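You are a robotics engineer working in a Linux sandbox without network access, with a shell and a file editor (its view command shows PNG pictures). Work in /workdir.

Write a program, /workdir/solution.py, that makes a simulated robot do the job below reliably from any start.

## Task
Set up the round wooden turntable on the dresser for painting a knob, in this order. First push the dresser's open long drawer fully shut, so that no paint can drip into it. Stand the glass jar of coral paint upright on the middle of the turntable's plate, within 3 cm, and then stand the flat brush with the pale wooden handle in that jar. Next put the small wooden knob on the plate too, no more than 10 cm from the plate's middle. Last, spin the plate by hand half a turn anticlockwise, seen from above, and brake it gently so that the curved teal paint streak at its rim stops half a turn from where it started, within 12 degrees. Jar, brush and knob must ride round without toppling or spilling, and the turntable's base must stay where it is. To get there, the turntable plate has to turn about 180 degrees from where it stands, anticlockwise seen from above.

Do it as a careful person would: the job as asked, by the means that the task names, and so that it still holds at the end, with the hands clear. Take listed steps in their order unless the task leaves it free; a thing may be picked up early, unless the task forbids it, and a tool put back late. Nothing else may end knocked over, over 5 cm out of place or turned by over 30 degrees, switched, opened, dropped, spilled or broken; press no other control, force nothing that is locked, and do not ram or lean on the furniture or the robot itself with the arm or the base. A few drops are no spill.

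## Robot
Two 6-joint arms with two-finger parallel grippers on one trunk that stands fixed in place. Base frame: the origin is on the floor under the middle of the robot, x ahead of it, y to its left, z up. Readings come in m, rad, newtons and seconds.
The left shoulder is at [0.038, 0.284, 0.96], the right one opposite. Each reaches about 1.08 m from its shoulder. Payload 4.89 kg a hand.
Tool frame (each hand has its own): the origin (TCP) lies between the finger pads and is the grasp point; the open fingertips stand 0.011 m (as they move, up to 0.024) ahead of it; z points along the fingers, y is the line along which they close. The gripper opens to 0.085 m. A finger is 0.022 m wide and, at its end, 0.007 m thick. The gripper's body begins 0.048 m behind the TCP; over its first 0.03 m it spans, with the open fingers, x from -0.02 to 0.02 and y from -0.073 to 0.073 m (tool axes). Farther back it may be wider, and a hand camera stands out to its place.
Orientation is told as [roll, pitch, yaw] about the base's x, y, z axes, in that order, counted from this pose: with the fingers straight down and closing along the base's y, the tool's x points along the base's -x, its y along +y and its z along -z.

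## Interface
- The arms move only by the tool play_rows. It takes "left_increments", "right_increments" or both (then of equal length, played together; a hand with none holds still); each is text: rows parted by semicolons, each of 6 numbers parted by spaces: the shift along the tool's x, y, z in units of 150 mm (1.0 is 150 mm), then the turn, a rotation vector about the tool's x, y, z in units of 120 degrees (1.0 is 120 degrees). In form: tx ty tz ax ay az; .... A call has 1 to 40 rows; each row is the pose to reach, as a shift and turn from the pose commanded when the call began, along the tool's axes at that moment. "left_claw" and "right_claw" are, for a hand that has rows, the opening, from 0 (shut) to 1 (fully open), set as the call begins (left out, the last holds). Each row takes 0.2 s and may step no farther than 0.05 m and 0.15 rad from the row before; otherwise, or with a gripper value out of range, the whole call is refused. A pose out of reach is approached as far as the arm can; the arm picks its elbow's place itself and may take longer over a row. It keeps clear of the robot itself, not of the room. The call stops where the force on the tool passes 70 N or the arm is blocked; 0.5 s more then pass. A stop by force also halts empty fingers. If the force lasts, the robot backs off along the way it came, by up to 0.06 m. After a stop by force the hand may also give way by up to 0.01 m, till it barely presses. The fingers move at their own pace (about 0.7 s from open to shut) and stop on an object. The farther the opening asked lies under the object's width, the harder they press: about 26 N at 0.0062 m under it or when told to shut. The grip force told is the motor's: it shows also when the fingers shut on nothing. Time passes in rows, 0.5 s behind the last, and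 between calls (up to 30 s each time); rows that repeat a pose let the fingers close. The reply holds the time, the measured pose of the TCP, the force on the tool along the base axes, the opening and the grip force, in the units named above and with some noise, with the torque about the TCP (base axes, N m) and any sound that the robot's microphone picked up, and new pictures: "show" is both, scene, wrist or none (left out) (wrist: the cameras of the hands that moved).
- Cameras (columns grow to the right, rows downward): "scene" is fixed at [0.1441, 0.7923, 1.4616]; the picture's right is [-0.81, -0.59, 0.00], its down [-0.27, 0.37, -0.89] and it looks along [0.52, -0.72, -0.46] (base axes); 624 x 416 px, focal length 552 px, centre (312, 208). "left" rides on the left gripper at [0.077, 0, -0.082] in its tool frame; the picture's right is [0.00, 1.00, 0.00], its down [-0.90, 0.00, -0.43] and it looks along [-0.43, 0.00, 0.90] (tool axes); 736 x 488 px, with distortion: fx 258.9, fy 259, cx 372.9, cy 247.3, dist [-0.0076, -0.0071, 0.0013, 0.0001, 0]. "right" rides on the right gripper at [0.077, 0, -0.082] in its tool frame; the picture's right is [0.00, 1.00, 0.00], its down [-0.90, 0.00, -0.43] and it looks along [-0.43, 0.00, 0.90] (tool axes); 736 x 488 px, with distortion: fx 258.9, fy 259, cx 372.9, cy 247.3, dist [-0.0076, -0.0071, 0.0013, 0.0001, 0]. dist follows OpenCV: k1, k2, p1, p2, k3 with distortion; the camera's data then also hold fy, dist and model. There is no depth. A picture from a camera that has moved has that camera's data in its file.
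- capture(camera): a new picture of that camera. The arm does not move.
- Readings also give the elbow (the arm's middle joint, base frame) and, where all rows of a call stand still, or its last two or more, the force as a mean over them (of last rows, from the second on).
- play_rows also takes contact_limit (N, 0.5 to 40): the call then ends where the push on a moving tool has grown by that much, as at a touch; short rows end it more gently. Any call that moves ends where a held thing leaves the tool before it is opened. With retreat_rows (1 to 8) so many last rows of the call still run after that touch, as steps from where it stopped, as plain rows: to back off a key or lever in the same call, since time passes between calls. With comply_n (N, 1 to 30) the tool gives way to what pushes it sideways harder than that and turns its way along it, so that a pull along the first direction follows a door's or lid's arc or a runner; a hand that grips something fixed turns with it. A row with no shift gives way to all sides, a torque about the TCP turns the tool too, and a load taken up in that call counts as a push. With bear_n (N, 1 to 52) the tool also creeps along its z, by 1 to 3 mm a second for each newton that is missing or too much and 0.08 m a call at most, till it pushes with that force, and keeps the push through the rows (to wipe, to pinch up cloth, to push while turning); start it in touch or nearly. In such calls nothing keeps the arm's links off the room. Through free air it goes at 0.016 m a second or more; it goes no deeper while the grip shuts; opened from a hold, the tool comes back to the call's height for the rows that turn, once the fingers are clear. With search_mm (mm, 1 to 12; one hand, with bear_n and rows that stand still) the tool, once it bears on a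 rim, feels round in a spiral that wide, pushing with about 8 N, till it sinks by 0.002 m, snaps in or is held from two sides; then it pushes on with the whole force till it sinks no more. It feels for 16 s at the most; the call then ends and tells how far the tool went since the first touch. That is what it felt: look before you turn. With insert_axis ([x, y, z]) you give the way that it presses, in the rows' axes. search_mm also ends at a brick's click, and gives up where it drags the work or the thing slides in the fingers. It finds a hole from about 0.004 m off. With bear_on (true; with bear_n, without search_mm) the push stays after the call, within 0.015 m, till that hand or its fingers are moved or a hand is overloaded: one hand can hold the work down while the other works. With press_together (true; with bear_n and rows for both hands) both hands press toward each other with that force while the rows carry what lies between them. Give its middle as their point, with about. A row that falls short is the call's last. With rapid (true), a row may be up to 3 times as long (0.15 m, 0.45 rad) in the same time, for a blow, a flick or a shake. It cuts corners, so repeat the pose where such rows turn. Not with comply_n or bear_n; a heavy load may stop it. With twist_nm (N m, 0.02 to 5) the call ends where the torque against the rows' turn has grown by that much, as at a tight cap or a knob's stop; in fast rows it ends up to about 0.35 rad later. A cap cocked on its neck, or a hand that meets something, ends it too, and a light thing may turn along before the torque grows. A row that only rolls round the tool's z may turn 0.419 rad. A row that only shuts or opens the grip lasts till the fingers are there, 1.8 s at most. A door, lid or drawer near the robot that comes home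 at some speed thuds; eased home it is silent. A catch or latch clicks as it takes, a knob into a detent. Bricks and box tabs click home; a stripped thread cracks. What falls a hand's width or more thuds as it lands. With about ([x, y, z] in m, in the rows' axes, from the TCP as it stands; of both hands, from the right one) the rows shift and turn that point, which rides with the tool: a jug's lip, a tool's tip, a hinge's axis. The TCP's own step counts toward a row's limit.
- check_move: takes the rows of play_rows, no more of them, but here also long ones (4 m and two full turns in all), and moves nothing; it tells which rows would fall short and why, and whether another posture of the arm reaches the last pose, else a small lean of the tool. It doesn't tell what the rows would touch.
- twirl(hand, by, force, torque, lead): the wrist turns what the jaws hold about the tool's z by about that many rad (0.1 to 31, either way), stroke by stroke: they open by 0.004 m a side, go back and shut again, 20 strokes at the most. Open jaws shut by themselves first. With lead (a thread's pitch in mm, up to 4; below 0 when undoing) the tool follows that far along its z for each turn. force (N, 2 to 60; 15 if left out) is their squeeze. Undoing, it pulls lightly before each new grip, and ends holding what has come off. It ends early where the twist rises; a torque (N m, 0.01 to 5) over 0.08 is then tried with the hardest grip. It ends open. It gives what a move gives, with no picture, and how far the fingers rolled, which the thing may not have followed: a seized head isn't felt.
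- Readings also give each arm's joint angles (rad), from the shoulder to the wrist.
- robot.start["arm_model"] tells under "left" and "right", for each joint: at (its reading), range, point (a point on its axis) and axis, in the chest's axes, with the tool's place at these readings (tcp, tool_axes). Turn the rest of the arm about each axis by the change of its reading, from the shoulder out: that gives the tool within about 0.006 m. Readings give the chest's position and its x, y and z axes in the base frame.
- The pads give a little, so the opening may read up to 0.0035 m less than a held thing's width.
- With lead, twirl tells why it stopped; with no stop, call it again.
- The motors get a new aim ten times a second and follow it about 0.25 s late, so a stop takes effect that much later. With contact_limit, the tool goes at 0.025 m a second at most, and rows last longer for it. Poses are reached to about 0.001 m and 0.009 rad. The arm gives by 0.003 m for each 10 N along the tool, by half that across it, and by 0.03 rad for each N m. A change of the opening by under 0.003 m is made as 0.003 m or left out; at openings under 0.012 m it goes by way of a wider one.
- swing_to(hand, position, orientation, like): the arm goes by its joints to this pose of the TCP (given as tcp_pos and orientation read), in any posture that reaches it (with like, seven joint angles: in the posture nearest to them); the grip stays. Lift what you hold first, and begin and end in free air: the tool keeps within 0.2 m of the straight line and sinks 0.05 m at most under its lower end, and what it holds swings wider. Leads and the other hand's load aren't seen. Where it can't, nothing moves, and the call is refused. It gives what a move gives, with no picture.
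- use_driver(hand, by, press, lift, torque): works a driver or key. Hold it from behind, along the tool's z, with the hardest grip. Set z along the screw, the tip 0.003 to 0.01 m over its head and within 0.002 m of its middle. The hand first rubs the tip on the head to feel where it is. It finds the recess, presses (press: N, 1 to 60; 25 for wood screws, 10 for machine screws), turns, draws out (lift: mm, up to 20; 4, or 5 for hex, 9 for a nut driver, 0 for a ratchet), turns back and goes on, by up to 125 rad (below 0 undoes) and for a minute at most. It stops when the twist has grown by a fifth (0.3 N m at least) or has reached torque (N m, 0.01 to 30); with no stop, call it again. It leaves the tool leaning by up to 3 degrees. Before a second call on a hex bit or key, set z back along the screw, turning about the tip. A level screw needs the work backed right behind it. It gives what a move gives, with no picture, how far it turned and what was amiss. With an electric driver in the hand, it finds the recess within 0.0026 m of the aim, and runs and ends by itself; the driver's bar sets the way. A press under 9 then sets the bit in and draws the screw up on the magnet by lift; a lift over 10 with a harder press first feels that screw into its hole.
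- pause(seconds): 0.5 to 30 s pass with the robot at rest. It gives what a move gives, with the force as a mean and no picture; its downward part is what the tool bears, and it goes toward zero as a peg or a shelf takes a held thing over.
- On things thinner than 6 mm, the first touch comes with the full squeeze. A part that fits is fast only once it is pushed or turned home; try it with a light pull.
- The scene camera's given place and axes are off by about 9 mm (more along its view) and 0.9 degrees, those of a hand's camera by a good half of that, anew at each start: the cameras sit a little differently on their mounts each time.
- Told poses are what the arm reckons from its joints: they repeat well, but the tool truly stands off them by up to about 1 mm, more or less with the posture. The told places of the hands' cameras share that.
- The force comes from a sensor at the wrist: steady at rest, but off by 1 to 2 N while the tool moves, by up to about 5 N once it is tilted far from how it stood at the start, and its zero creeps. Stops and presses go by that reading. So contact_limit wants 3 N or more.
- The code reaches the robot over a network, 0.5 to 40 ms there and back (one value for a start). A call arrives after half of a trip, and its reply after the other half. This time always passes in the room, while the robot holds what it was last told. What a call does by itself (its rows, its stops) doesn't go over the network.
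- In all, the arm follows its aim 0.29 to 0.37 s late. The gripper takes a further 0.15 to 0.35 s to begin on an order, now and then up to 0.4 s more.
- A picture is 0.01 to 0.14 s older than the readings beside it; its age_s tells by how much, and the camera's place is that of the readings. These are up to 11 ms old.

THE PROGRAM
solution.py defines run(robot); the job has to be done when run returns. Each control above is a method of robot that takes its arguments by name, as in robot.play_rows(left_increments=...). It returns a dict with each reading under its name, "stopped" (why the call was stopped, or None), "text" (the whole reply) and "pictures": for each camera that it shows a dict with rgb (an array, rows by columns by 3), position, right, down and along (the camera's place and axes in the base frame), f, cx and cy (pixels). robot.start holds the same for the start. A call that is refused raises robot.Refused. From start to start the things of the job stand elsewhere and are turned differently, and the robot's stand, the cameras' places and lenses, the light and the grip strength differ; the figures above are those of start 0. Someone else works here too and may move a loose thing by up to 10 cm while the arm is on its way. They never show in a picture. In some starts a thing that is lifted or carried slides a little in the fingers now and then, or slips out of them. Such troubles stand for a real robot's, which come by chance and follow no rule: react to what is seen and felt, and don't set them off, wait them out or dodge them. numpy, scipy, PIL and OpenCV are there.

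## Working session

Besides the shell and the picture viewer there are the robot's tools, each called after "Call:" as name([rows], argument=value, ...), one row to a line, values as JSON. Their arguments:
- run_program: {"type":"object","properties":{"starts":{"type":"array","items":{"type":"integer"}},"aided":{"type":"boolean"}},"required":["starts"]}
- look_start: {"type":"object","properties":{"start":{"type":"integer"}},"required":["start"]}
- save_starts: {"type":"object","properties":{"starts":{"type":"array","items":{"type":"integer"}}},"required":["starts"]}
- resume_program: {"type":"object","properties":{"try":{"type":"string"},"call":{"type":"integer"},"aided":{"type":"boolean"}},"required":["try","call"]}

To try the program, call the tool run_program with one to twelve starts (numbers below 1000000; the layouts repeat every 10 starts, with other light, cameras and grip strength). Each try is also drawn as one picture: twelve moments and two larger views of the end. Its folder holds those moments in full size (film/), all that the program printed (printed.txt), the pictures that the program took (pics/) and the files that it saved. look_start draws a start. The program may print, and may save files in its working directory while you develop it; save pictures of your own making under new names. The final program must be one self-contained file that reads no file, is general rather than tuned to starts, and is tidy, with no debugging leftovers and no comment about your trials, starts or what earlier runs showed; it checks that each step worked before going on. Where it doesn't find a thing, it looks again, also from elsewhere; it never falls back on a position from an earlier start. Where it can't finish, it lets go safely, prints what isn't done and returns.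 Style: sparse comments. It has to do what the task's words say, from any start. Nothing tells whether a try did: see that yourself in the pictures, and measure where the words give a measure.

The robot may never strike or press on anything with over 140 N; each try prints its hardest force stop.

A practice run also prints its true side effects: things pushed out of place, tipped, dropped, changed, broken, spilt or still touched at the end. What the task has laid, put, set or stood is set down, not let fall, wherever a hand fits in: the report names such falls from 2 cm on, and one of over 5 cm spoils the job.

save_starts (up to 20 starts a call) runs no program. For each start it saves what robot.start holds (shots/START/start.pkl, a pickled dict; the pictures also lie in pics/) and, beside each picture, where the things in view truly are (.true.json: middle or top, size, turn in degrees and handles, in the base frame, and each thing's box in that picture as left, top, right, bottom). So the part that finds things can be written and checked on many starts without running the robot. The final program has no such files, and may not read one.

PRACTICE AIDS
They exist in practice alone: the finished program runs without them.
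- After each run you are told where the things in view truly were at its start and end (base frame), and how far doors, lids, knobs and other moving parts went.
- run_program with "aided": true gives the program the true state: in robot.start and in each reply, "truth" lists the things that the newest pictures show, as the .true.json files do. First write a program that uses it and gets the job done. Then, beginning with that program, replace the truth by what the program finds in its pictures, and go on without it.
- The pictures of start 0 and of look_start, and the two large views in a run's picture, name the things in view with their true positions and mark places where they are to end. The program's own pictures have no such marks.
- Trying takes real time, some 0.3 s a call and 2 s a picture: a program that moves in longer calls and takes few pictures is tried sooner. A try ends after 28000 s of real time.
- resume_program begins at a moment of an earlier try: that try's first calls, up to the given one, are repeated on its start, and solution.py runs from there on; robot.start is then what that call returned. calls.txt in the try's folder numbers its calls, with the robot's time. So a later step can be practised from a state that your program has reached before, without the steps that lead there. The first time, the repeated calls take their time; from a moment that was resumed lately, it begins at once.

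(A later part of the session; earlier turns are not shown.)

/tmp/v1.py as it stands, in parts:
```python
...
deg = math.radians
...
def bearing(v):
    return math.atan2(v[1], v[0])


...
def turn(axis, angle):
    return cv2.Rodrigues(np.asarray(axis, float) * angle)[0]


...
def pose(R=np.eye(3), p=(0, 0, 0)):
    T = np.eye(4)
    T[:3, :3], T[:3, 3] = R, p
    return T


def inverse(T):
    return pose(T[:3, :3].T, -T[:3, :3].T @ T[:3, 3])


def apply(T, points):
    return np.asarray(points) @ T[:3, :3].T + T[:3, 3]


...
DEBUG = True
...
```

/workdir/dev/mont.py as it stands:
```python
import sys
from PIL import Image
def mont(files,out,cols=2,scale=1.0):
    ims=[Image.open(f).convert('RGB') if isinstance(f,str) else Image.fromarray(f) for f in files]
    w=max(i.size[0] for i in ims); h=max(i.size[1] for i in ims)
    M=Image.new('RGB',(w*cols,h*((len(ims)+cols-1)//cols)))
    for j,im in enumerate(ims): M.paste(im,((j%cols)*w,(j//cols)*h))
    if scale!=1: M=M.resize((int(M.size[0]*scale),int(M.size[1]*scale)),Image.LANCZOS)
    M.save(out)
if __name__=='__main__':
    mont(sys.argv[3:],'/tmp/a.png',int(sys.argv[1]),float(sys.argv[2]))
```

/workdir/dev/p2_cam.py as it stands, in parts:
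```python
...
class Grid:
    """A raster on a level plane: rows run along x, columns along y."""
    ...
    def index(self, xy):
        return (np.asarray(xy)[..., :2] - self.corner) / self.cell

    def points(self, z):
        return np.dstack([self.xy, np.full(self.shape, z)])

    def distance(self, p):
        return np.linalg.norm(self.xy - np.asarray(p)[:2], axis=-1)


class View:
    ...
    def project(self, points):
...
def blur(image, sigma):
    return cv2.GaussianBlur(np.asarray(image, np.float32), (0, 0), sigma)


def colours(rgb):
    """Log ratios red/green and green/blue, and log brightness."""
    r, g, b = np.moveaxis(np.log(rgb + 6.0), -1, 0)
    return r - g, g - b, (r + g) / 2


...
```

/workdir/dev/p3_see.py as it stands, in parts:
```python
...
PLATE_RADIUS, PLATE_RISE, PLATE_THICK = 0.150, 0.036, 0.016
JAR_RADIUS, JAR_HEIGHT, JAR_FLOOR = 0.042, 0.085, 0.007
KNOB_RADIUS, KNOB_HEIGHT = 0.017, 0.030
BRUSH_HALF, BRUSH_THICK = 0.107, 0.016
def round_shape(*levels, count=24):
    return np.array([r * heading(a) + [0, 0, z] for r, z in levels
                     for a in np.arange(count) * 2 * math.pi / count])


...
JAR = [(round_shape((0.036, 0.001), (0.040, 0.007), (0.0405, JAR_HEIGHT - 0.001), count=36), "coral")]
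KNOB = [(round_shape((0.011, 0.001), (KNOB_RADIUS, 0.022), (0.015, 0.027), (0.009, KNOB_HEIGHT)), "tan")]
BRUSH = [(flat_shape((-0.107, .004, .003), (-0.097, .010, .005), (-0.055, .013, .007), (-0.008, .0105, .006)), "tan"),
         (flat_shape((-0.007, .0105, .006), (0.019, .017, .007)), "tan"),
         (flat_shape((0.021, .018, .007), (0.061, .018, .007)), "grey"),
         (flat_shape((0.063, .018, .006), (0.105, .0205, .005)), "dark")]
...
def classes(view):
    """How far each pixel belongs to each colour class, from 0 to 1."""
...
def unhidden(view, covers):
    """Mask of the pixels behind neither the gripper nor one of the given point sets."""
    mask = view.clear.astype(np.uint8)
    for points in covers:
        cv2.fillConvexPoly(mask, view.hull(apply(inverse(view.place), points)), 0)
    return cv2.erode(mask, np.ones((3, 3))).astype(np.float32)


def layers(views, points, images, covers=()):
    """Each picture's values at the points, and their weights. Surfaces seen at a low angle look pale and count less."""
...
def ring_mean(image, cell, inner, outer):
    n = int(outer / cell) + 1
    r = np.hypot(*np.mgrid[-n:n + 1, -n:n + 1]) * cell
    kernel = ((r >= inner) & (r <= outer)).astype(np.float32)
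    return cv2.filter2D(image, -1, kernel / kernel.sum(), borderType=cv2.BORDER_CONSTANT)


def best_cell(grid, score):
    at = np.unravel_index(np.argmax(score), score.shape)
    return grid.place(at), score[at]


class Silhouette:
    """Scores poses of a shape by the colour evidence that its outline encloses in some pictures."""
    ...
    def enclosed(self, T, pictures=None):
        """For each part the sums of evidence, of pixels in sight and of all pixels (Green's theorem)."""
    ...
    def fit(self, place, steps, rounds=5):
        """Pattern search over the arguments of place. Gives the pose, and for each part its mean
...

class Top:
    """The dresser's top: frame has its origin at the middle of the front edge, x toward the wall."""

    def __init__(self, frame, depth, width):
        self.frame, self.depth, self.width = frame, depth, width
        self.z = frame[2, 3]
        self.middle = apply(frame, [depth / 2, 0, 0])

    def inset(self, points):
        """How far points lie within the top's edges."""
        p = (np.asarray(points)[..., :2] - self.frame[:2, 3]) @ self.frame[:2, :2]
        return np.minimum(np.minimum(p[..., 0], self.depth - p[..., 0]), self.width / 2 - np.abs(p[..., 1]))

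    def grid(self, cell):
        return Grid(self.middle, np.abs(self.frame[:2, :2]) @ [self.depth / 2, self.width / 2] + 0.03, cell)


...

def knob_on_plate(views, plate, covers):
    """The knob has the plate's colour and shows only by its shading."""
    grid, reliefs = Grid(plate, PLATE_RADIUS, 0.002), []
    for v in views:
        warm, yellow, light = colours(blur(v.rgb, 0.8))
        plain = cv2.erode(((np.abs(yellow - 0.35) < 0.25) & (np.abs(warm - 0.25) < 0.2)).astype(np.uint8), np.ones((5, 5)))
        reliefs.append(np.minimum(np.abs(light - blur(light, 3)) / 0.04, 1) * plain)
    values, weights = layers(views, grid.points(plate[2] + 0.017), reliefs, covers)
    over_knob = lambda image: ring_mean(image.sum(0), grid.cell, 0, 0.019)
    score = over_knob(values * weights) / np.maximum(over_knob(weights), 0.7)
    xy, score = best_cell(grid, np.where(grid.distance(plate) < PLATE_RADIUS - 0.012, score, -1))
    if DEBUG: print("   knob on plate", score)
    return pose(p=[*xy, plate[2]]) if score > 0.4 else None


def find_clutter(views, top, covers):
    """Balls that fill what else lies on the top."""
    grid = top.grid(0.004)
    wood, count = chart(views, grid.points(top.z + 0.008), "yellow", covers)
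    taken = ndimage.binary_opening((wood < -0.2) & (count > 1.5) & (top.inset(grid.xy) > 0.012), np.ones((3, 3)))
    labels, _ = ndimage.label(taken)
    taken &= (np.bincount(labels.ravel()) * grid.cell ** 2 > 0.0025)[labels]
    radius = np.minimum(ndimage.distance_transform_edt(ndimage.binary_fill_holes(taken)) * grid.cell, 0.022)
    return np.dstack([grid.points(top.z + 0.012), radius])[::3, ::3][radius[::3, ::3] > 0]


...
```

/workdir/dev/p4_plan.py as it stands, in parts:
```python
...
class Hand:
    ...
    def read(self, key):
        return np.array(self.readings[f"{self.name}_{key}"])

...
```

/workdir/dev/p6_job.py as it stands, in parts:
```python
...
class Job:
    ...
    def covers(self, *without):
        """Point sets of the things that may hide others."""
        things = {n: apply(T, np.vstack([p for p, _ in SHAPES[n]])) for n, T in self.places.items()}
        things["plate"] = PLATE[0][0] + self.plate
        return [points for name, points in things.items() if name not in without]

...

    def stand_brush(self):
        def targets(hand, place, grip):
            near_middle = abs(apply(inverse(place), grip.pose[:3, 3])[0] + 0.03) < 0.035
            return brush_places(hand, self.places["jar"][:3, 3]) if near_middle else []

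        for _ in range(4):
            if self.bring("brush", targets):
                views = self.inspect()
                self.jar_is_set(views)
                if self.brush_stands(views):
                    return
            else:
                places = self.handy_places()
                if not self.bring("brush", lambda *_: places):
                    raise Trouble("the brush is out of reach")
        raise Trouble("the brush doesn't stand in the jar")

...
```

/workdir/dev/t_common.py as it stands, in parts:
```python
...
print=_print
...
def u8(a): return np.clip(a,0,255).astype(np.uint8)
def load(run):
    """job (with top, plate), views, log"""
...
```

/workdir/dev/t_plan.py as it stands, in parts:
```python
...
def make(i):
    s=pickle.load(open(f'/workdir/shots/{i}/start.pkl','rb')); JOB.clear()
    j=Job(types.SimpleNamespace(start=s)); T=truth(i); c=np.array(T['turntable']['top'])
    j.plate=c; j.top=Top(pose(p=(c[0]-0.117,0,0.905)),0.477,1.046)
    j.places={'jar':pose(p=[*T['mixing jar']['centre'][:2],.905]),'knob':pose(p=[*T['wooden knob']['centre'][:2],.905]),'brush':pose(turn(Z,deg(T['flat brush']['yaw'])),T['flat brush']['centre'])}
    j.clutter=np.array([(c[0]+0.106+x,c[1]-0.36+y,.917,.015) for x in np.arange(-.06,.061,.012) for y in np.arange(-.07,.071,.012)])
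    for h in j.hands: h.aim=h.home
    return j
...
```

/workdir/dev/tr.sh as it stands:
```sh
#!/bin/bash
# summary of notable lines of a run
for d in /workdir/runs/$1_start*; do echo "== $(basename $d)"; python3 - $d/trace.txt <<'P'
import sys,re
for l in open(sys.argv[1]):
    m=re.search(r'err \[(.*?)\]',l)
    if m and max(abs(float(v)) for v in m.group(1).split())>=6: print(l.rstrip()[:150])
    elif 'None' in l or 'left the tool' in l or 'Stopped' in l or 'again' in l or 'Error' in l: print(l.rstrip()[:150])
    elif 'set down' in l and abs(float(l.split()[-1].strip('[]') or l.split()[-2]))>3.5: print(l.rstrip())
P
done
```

```bash
cd /workdir/dev
./tr.sh 010; for s in 11 15 31; do grep -A3 "spot on plate jar" ../runs/010_start$s/trace.txt | tail -4 | cut -c1-120; done; grep -h "FOUND knob\|knob on plate" ../runs/010_start2*/trace.txt | grep -B1 "0.95[67]\]" | grep -v "^--" | awk '{printf "%s ", $0; if (NR%2==0) print ""}' | cut -c1-130 | head -20
```

```text
== 010_start11
  PLAN brush None
  FOUND jar None ([0.712, -0.051, 0.984], 148.0, 0)
== 010_start15
  FOUND brush [ 1.006 -0.147  0.913] 163 0 err [ 8. -0.  0.] true yaw/tilt 163.0 0 pic 9
  PLAN brush None
  FOUND jar None ([0.762, 0.001, 0.984], 24.0, 0)
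== 010_start20
== 010_start22
== 010_start23
  set down jar [0.     0.     3.7377]
  set down brush [0.     0.     4.5246]
  FOUND brush [ 0.725 -0.028  1.036] 30 53 err [-1. -8.  2.] true yaw/tilt 35.0 53 pic 34
  FOUND knob [ 0.829 -0.046  0.956] 0 0 err [ 6. -2. -0.] true yaw/tilt -132.0 0 pic 34
== 010_start24
== 010_start26
  PLAN brush None
  FOUND knob [ 0.71  -0.     0.955] 0 0 err [-11.  47.  -1.] true yaw/tilt -134.0 0 pic 39
== 010_start27
  FOUND knob [ 0.634 -0.037  0.956] 0 0 err [ 40. -83.   0.] true yaw/tilt -73.0 0 pic 31
  FOUND knob [ 0.712 -0.003  0.956] 0 0 err [-14.  44.   0.] true yaw/tilt 106.0 0 pic 35
== 010_start28
  set down jar [0.    0.    4.918]
  FOUND brush [0.713 0.011 1.149] -170 59 err [-13.  -1.   8.] true yaw/tilt -171.0 71 pic 21
  set down brush [0.     0.     6.0984]
  FOUND knob [ 0.708 -0.     0.957] 0 0 err [-16.  47.   1.] true yaw/tilt 163.0 0 pic 34
== 010_start29
  FOUND brush [ 0.769 -0.226  0.958] -8 0 err [1. 1. 9.] true yaw/tilt -9.0 9 pic 20
  FOUND brush [ 0.748 -0.03   1.148] 142 59 err [-6.  4.  5.] true yaw/tilt 140.0 68 pic 21
  set down brush [0.     0.     9.2459]
  FOUND brush [0.68  0.031 1.037] -32 53 err [-1.  9.  2.] true yaw/tilt -37.0 53 pic 34
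== 010_start31
  PLAN brush None
  set down brush [ 0.     0.    -4.918]
  FOUND jar None ([0.71, -0.05, 0.984], 149.0, 0)
== 010_start35
  FOUND brush [ 1.005 -0.149  0.914] 163 0 err [ 7. -2.  1.] true yaw/tilt 163.0 0 pic 9
  PLAN brush None
  FOUND brush [ 0.701 -0.282  0.958] 80 0 err [ 2.  3. 11.] true yaw/tilt 80.0 11 pic 25
  FOUND brush [0.81  0.004 1.148] -174 59 err [-9. -2.  3.] true yaw/tilt -174.0 72 pic 26
  set down brush [0.     0.     4.5246]
  FOUND knob [ 0.737 -0.039  0.957] 0 0 err [ 43. -78.   1.] true yaw/tilt 63.0 0 pic 35
   spot on plate jar 0.617
   refine jar [0.9035] [0.5425]
  FOUND jar None ([0.712, -0.051, 0.984], 148.0, 0)
  cpu 15.944
   spot on plate jar 0.631
   refine jar [0.9389] [0.5325]
  FOUND jar None ([0.762, 0.001, 0.984], 24.0, 0)
  cpu 12.562
   spot on plate jar 0.615
   refine jar [0.9011] [0.54]
  FOUND jar None ([0.71, -0.05, 0.984], 149.0, 0)
  cpu 16.061
   knob on plate 0.746   FOUND knob [0.648 0.037 0.956] 0 0 err [ 3. -4.  0.] true yaw/tilt 166.0 0 pic 30 
   knob on plate 0.733   FOUND knob [ 0.776 -0.043  0.956] 0 0 err [3. 1. 0.] true yaw/tilt -17.0 0 pic 34 
   knob on plate 0.71   FOUND knob [0.693 0.036 0.956] 0 0 err [-2. -4. -0.] true yaw/tilt -46.0 0 pic 30 
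   knob on plate 0.701   FOUND knob [ 0.825 -0.042  0.956] 0 0 err [ 1. -0. -0.] true yaw/tilt 133.0 0 pic 34 
   knob on plate 0.725   FOUND knob [0.699 0.04  0.956] 0 0 err [ 4. -1. -0.] true yaw/tilt 50.0 0 pic 30 
   knob on plate 0.648   FOUND knob [ 0.829 -0.046  0.956] 0 0 err [ 6. -2. -0.] true yaw/tilt -132.0 0 pic 34 
   knob on plate 0.698   FOUND knob [ 0.634 -0.037  0.956] 0 0 err [ 40. -83.   0.] true yaw/tilt -73.0 0 pic 31 
   knob on plate 0.692   FOUND knob [ 0.712 -0.003  0.956] 0 0 err [-14.  44.   0.] true yaw/tilt 106.0 0 pic 35 
   knob on plate 0.749   FOUND knob [0.6   0.046 0.957] 0 0 err [ 4. -0.  1.] true yaw/tilt -16.0 0 pic 30 
   knob on plate 0.712   FOUND knob [ 0.708 -0.     0.957] 0 0 err [-16.  47.   1.] true yaw/tilt 163.0 0 pic 34 
   knob on plate 0.747   FOUND knob [0.646 0.036 0.956] 0 0 err [ 4. -3.  0.] true yaw/tilt 22.0 0 pic 30 
   knob on plate 0.691   FOUND knob [ 0.782 -0.038  0.956] 0 0 err [ 2. -1.  0.] true yaw/tilt -156.0 0 pic 34 
```

```bash
cd /workdir/dev; cat >> t_common.py <<'E'
def crop(v,c,half,size=300,shapes=(),image=None):
    c=np.array(c); uv=v.project(c); r=half/np.linalg.norm(c-v.eye)*259; k=size/2/r
    M=np.array([[k,0,size/2-uv[0]*k],[0,k,size/2-uv[1]*k]]); im=cv2.warpAffine(u8(v.rgb if image is None else image),M,(size,size),flags=cv2.INTER_CUBIC)
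    for T,shape,col in shapes:
        for p,_ in shape:
            h=cv2.convexHull(v.project(apply(T,p)).astype(np.float32))[:,0]@M[:,:2].T+M[:,2]
            cv2.polylines(im,[np.round(h*8).astype(np.int32)],True,col,1,cv2.LINE_AA,3)
    return im
E
cat > t5.py <<'E'
from t_common import *
ims=[];ims2=[]
for s in (11,20,22,24,28,35):
    j,V,L=load('010_start%d'%s)
    k=[k for k in range(len(L)) if L[k]['caller'][-2:]==['check_hold','watch']][-1]
    h=[v for v in L[k]['holds'].values() if v[0]][0]; T=h[2]@inverse(h[1])
    ims.append(crop(V[k],T[:3,3],0.17,300,[(T,BRUSH,(0,255,0))]))
    ims2+=[crop(V[k],j.plate+Z*0.05,0.17,300) for k in (-2,-1)]
mont(ims+ims2,'/tmp/a.png',6)
E
python3 t5.py
```

```text
(no output)
```

View /tmp/a.png

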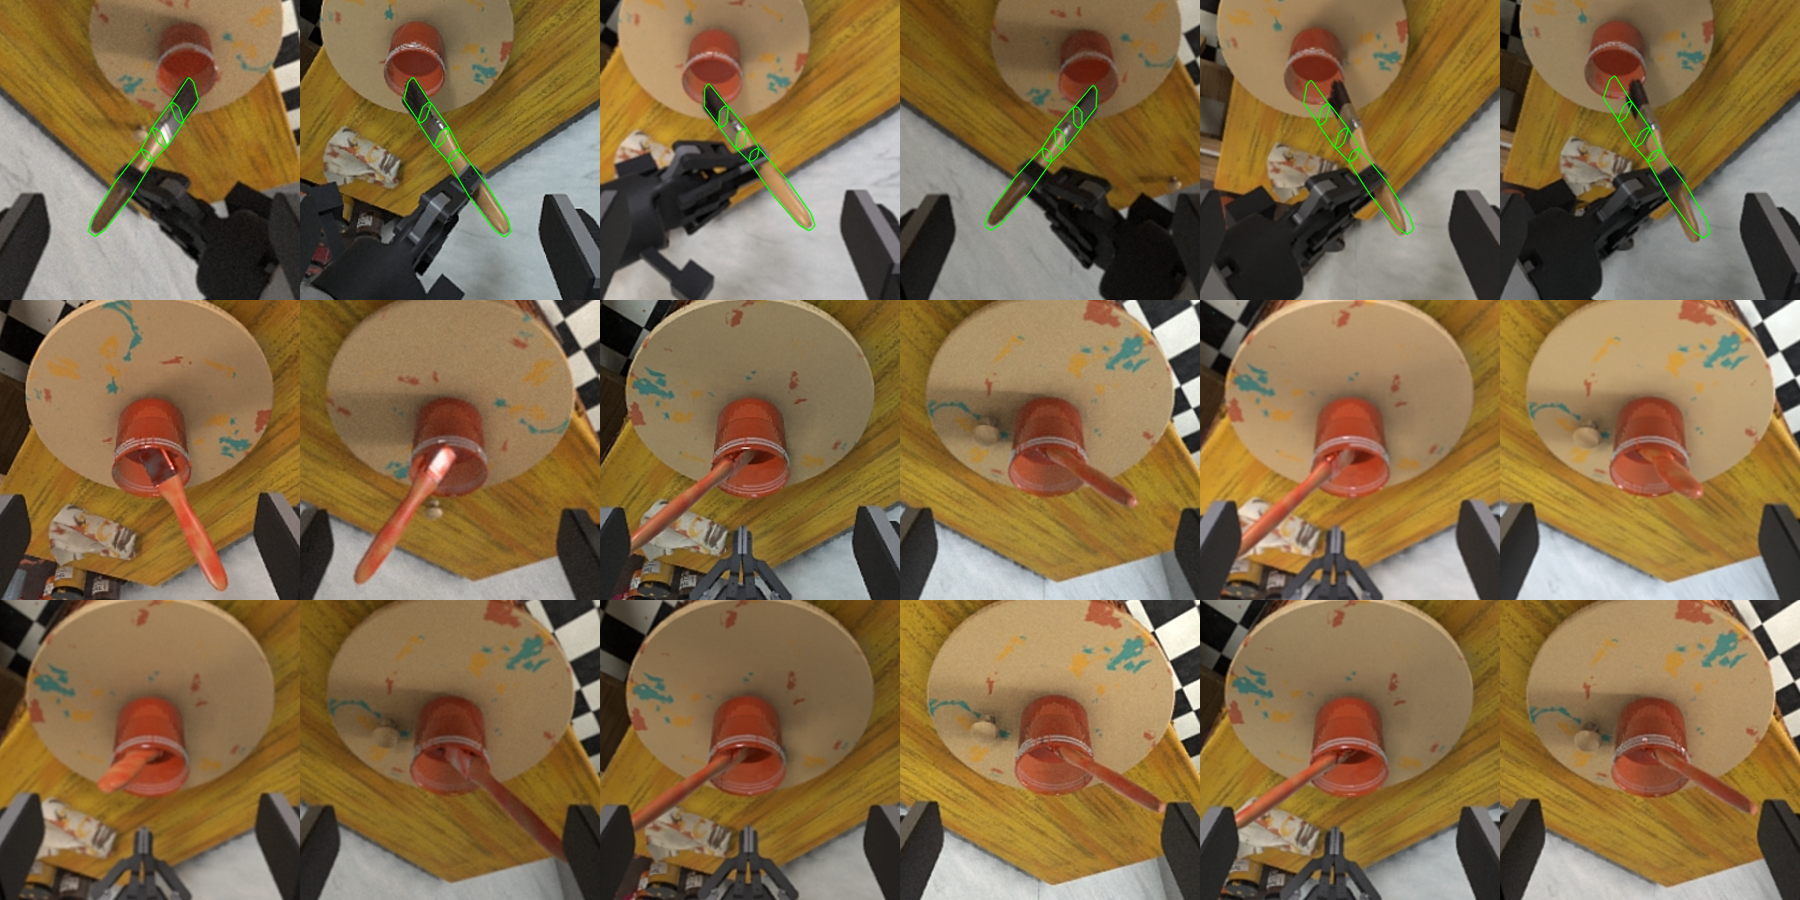

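```bash
cd /workdir/dev; cat > t5.py <<'E'
from t_common import *
K=[(round_shape((0.0115,0.0185-0.003),(0.0155, 0.0185), (0.017, 0.023), (0.0148, 0.0272), (0.007, 0.0296)), "tan"),(round_shape((0.011, 0), (0.011, 0.002), (0.007, 0.007)), "tan")]
def kp(t):
    R=Rotation.from_euler('ZY',[t['yaw'],t['tilt']],degrees=True).as_matrix(); return pose(R,np.array(t['centre'])-0.015*R[:,2])
ims=[]
j,V,L=load('010_start28')
for k in [k for k in range(len(L)) if 'set_knob' in L[k]['caller']][:4]:
    T=kp(L[k]['truth']['wooden knob']); ims.append(crop(V[k],apply(T,[0,0,.015]),0.028,450,[(T,K,(0,255,0))]))
j,V,L=load('009_start7')
print(L[27]['truth']['wooden knob'])
for k in (24,27):
  for h in (-20,):
    t=dict(L[27]['truth']['wooden knob']); best=None
    def pl(x,y,a):
        R=turn(Z,a)@turn(Y,deg(72)); return pose(R,np.array(t['centre'])+(x,y,0)-0.015*R[:,2])
    S=Silhouette(K,[V[i] for i in (24,25,27,28)])
    a=max(np.radians(np.arange(0,360,10)),key=lambda a:S.enclosed(pl(0,0,a))[:,0].sum()); T,q,s=S.fit(lambda x,y,b:pl(x,y,a+b),(.001,.001,.1)); print(math.degrees(bearing(T[:3,2])),q,s,T[:3,3])
    ims.append(crop(V[k],apply(T,[0,0,.015]),0.028,450,[(T,K,(0,255,0))]))
mont(ims,'/tmp/a.png',3)
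E
python3 t5.py
```

```text
{'name': 'wooden knob', 'centre': [0.813, 0.277, 0.919], 'size': [0.034, 0.034, 0.03], 'yaw': -160.0, 'tilt': 72, 'foot_top_z': [0.892, 0.947]}
-167.16197243913533 [0.7226 0.8816] [0.9975 1.0018] [0.8267 0.2798 0.9144]
-167.16197243913533 [0.7226 0.8816] [0.9975 1.0018] [0.8267 0.2798 0.9144]
```

View /tmp/a.png

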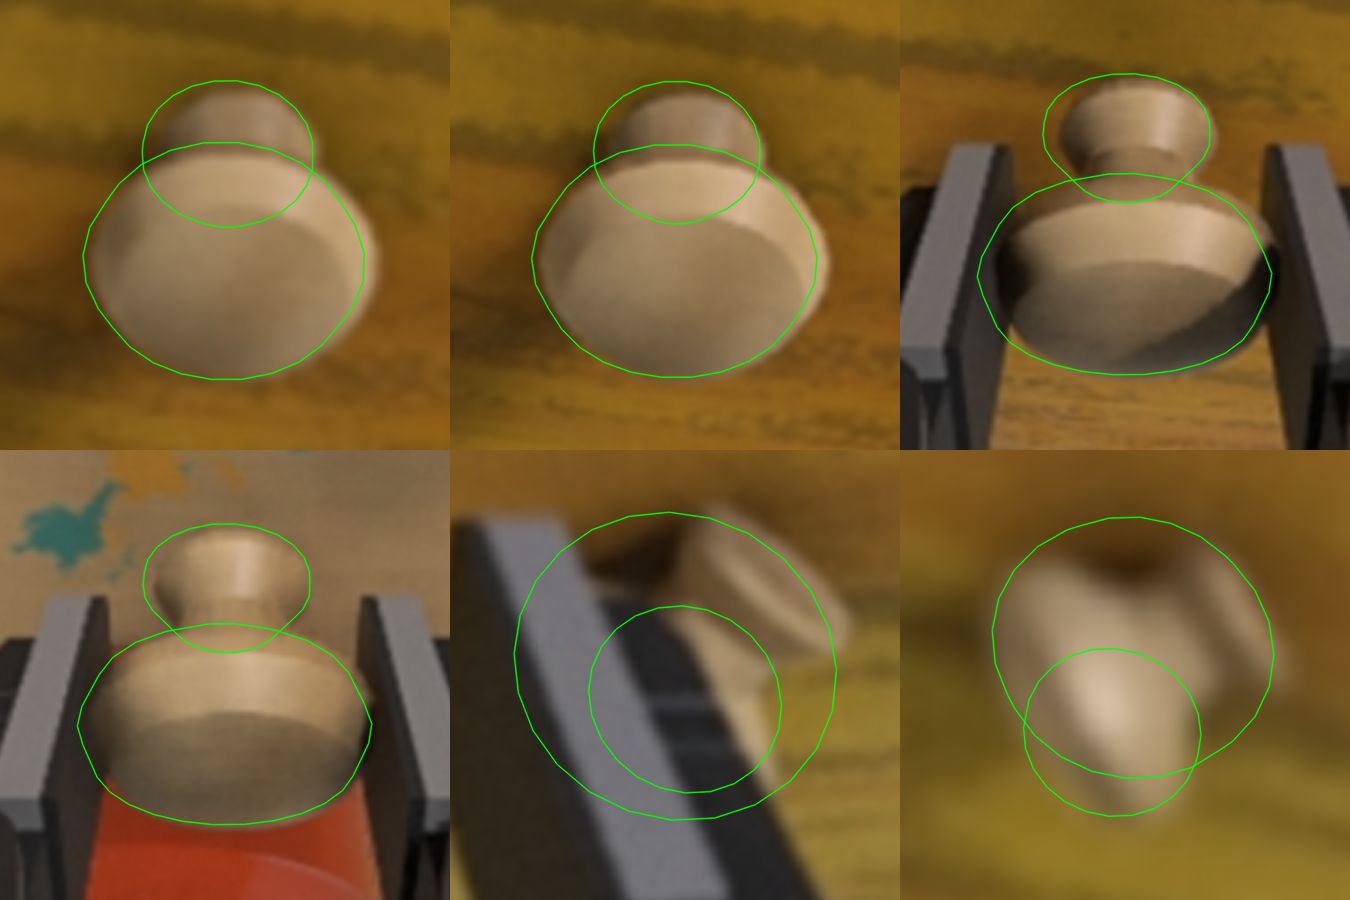

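```bash
cd /workdir/dev; python3 - <<'E'
s=open('p3_see.py').read()
old=s[s.index("KNOB = [("):s.index("BRUSH = [(")]
s=s.replace(old,'''KNOB = [(round_shape((0.007, 0.012), (0.0168, 0.0205), (0.0168, 0.022), (0.0143, 0.0272), (0.006, 0.0297)), "tan"),
        (round_shape((0.010, 0), (0.010, 0.002), (0.0065, 0.007), count=16), "tan")]
''')
s=s.replace('''class Top:''','''class Outline(Silhouette):
    """Scores poses of a shape by the steps in brightness that run along its outline."""

    def __init__(self, shape, views, covers=()):
        self.shape, self.sums = shape, []
        for v in views:
            down, right = np.gradient(blur(colours(v.rgb)[2] + 0.2 * classes(v)["tan"], 1.0))
            self.sums.append((v, np.dstack([right, down, unhidden(v, covers)])))

    def enclosed(self, T, pictures=None):
        total = np.zeros((len(self.shape), 3))
        for view, slopes in pictures or self.sums:
            hulls = [cv2.convexHull(view.project(apply(T, p)).astype(np.float32))[:, 0] for p, _ in self.shape]
            if min(a.min() for a in hulls) < -999:
                total[:, 2] += 1000
                continue
            for part, a in zip(total, hulls):
                edge = np.roll(a, -1, 0) - a
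                at, length = a + edge / 2, np.linalg.norm(edge, axis=1)
                right, down, known = cv2.remap(slopes, at[None], None, cv2.INTER_LINEAR)[0].T
                across, along = np.abs(right * edge[:, 1] - down * edge[:, 0]), np.abs(right * edge[:, 0] + down * edge[:, 1])
                bare = np.array([all(b is a or cv2.pointPolygonTest(b, tuple(p), False) < 0 for b in hulls) for p in at.tolist()])
                fits = (across - along) / (np.hypot(right, down) + 0.008) - 0.2 * length
                part += (bare * known @ fits, bare * known @ length, bare @ length)
        return total


class Top:''')
old=s[s.index("def knob_on_plate("):s.index("def find_clutter(")]
new='''def knob_pose(middle, yaw, tilt):
    """Pose of the knob that rests with its middle over a point, its head tilted toward yaw."""
    R = turn(Z, yaw) @ turn(Y, tilt)
    lowest = min((p @ R[2]).min() for p, _ in KNOB)
    return pose(R, middle - R[:, 2] * (1, 1, 0) * KNOB_HEIGHT / 2 - Z * lowest)


def fit_knob(spots, views, covers):
    """The knob standing, lying or upside down near one of the spots, or None."""
    outline, colour = Outline(KNOB, views, covers), Silhouette(KNOB[:1], views, covers)
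    attitudes = [(0, 0), (0, math.pi), *((a, KNOB_TIPPED) for a in np.radians(np.arange(0, 360, 30)))]
    offsets = [np.array([x, y, 0]) for x, y in itertools.product(np.linspace(-0.006, 0.006, 5), repeat=2)]
    support = lambda T: outline.enclosed(T)[:, 0].sum()
    tries = [max(((spot + by, *attitude) for by in offsets), key=lambda t: support(knob_pose(*t)))
             for spot in spots for attitude in attitudes]
    fits = [outline.fit(lambda x, y, a: knob_pose(middle + (x, y, 0), yaw + a, tilt), (0.0015, 0.0015, 0.15), 3)
            for middle, yaw, tilt in sorted(tries, key=lambda t: -support(knob_pose(*t)))[:5]]
    T, quality, share = max(fits, key=lambda f: support(f[0]))
    tan, known, _ = colour.enclosed(T)[0]
    if DEBUG: print("   fit knob", quality, share, tan / max(known, 1), [(round(math.degrees(math.acos(f[0][2, 2]))), round(support(f[0]))) for f in fits])
    return T if quality[0] > 0.2 and share[0] > 0.55 and tan > 0.3 * known else None


def knob_spots_on_plate(views, plate, covers):
    """The knob has the plate's colour and shows only by its shading."""
    grid, reliefs, spots = Grid(plate, PLATE_RADIUS, 0.002), [], []
    for v in views:
        warm, yellow, light = colours(blur(v.rgb, 0.8))
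        plain = cv2.erode(((np.abs(yellow - 0.35) < 0.25) & (np.abs(warm - 0.25) < 0.2)).astype(np.uint8), np.ones((5, 5)))
        reliefs.append(np.minimum(np.abs(light - blur(light, 3)) / 0.04, 1) * plain)
    values, weights = layers(views, grid.points(plate[2] + 0.017), reliefs, covers)
    over_knob = lambda image: ring_mean(image.sum(0), grid.cell, 0, 0.019)
    score = over_knob(values * weights) / np.maximum(over_knob(weights), 0.7) * (grid.distance(plate) < PLATE_RADIUS - 0.005)
    for _ in range(4):
        xy, _ = best_cell(grid, score)
        spots.append(np.array([*xy, plate[2]]))
        score *= grid.distance(xy) > 0.015
    return spots


'''
s=s.replace(old,new)
s=s.replace("KNOB_RADIUS, KNOB_HEIGHT = 0.017, 0.030","KNOB_HEIGHT, KNOB_TIPPED = 0.030, deg(72)")
open('p3_see.py','w').write(s)
E
cat > t7.py <<'E'
from t_common import *
import io
def cov(j,l,plate):
    j.places={k:v for k,v in l['places'].items() if k!='knob'}
    t=l['truth']
    if 'mixing jar' in t: j.places['jar']=pose(p=np.array(t['mixing jar']['centre'])-Z*.0425)
    return j.covers(*(['plate'] if plate else []))
def rep(tag,T,t,t0):
    print('      ^',tag,None if T is None else (((apply(T,[0,0,.015])-t['centre'])*1000).round(0),round(math.degrees(math.acos(T[2,2]))),round(math.degrees(bearing(T[:3,2])))),t['tilt'],'%.1fs'%(time.time()-t0))
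for s in (20,22,24,26,27,28,35):
    j,V,L=load('010_start%d'%s); n=len(L)
    for ks in ([k for k in range(n) if 'set_knob' in L[k]['caller']][-2:],[n-2,n-1]):
        t=L[ks[0]]['truth'].get('wooden knob') or L[ks[1]]['truth']['wooden knob']; c=cov(j,L[ks[1]],1); views=[V[k] for k in ks]; t0=time.time()
        rep((s,ks),fit_knob(knob_spots_on_plate(views,j.plate,c),views,c),t,t0)
    if s<24:
        ks=[k for k in range(n) if 'stand_brush' in L[k]['caller']][-2:]; c=cov(j,L[ks[1]+1],1); views=[V[k] for k in ks]
        rep((s,'absent'),fit_knob(knob_spots_on_plate(views,j.plate,c),views,c),t,t0)
        for ks in (list(range(10)),[k for k in range(n) if 'recheck' in L[k]['caller']][-1:]):
            t=L[ks[0]]['truth']['wooden knob']; t0=time.time()
            rep((s,'top',len(ks)),fit_knob([np.array([*t['centre'][:2],j.top.z])+(.002,.001,0)],[V[k] for k in ks],cov(j,L[10],0)),t,t0)
j,V,L=load('009_start7'); t=L[27]['truth']['wooden knob']
for ks in ([25,26,27,28],[27],[25]):
    t0=time.time(); rep('lying',fit_knob([np.array([*t['centre'][:2],j.top.z])+(.002,.001,0)],[V[k] for k in ks],cov(j,L[27],0)),t,t0)
E
python3 t7.py | awk '/fit knob/{a=$0;next}{print $0, a}' | sed 's/array//; s/  */ /g' | cut -c1-190
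```

```text
 ^ (20, [29, 30]) (([-1., 0., 0.]), 0, 0) 0 0.9s fit knob [0.2641 0.1386] [1. 1.] 0.9735754110703049 [(0, 39), (72, 28), (72, 22), (72, 24), (180, 19)]
 ^ (20, [33, 34]) (([-2., 1., -0.]), 72, 11) 0 0.8s fit knob [0.4332 0.2535] [1. 1.] 0.9891156740303603 [(72, 36), (72, 36), (72, 33), (72, 36), (72, 21)]
 ^ (20, 'absent') None 0 1.6s fit knob [0.4599 0.0788] [0.4911 1. ] 0.32696940887608006 [(72, 5), (72, 8), (72, 10), (72, 13), (72, 15)]
 ^ (20, 'top', 10) (([0., 1., 0.]), 0, 0) 0 1.5s fit knob [0.4411 0.1031] [1. 1.] 0.9242592057735306 [(0, 206), (72, 65), (72, 63), (72, 54), (72, 56)]
 ^ (20, 'top', 1) (([ 0., -1., 0.]), 0, 0) 0 0.2s fit knob [0.5424 0.5067] [1. 1.] 0.9595496388977272 [(72, 62), (72, 61), (72, 49), (72, 72), (0, 102)]
 ^ (22, [29, 30]) (([-3., -1., -0.]), 0, 0) 0 0.9s fit knob [0.3035 0.0246] [1. 1.] 0.9901750925922596 [(0, 38), (72, 24), (72, 26), (72, 15), (72, 25)]
 ^ (22, [33, 34]) (([-6., 2., -1.]), 72, 6) 0 0.8s fit knob [0.389 0.2675] [1. 1.] 0.9999264735811428 [(72, 32), (72, 32), (72, 32), (72, 15), (72, 21)]
 ^ (22, 'absent') None 0 1.6s fit knob [0.499 0.0473] [0.2138 1. ] 0.7933660624831436 [(72, 16), (72, 9), (72, 11), (72, 11), (72, 10)]
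 ^ (22, 'top', 10) (([-1., -0., -0.]), 0, 0) 0 1.5s fit knob [0.4868 0.34 ] [0.9755 1. ] 0.9347020151490945 [(0, 240), (72, 102), (180, 73), (72, 95), (72, 68)]
 ^ (22, 'top', 1) (([-1., -0., -0.]), 0, 0) 0 0.2s fit knob [0.6014 0.5762] [1. 1.] 0.9458167547169642 [(0, 114), (72, 59), (72, 43), (72, 68), (72, 58)]
 ^ (24, [29, 30]) (([-3., 1., -1.]), 0, 0) 0 0.9s fit knob [0.253 0.1606] [1. 1.] 0.9763427617742819 [(0, 37), (72, 24), (72, 19), (180, 9), (180, 9)]
 ^ (24, [33, 34]) None 0 0.8s fit knob [0.1748 0.4062] [1. 1.] 0.9797779833117696 [(72, 23), (72, 13), (72, 11), (72, 22), (72, 8)]
 ^ (26, [34, 35]) (([-1., -0., -1.]), 0, 0) 0 0.9s fit knob [0.3125 0.0218] [1. 1.] 0.9804611241500971 [(0, 39), (72, 27), (72, 32), (180, 25), (72, 17)]
 ^ (26, [38, 39]) (([-0., -1., -1.]), 72, 26) 0 0.8s fit knob [0.3303 0.112 ] [1. 1.] 1.0070238883114306 [(72, 23), (0, 20), (72, 13), (72, 20), (72, 19)]
 ^ (27, [30, 31]) (([-1., 0., 0.]), 0, 0) 0 0.8s fit knob [0.3181 0.0941] [1. 1.] 0.9939312889246454 [(0, 43), (180, 14), (72, 6), (72, 13), (72, 13)]
 ^ (27, [34, 35]) (([-7., 2., -1.]), 72, 0) 0 0.8s fit knob [0.299 0.3515] [1. 1.] 1.0056453035392616 [(72, 31), (72, 17), (72, 28), (72, 14), (0, 15)]
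 ^ (28, [29, 30]) (([1., 1., 1.]), 0, 0) 0 0.9s fit knob [0.2939 0.2229] [1. 1.] 0.9954360036894022 [(0, 46), (72, 30), (180, 22), (72, 14), (72, 18)]
 ^ (28, [33, 34]) (([-5., 5., 1.]), 72, 0) 0 0.8s fit knob [0.3206 0.2702] [1. 1.] 1.0168703977354923 [(72, 29), (72, 28), (72, 28), (72, 17), (72, 18)]
 ^ (35, [34, 35]) (([-0., 0., 1.]), 0, 0) 0 0.9s fit knob [0.3475 0.2303] [1. 1.] 0.9908196855846897 [(0, 52), (72, 27), (180, 24), (72, 26), (72, 12)]
 ^ (35, [38, 39]) (([3., 1., 0.]), 72, 19) 0 0.8s fit knob [0.3465 0.2419] [1. 1.] 1.0276618155349435 [(72, 26), (0, 16), (72, 26), (72, 11), (72, 12)]
 ^ lying (([-1., 3., -1.]), 72, -43) 72 0.7s fit knob [0.4451 0.2103] [1. 1.] 0.9626391170283146 [(72, 74), (72, 75), (72, 23), (72, 24), (72, 24)]
 ^ lying (([-1., 3., -1.]), 72, -54) 72 0.2s fit knob [0.4844 0.3242] [1. 1.] 0.9855319778806786 [(72, 35), (72, 35), (180, 18), (72, 19), (72, 15)]
 ^ lying (([-0., 3., -1.]), 72, -41) 72 0.2s fit knob [0.5667 0.2786] [1. 1.] 0.921801645004507 [(72, 27), (72, 27), (72, 11), (72, 11), (180, 11)]
```

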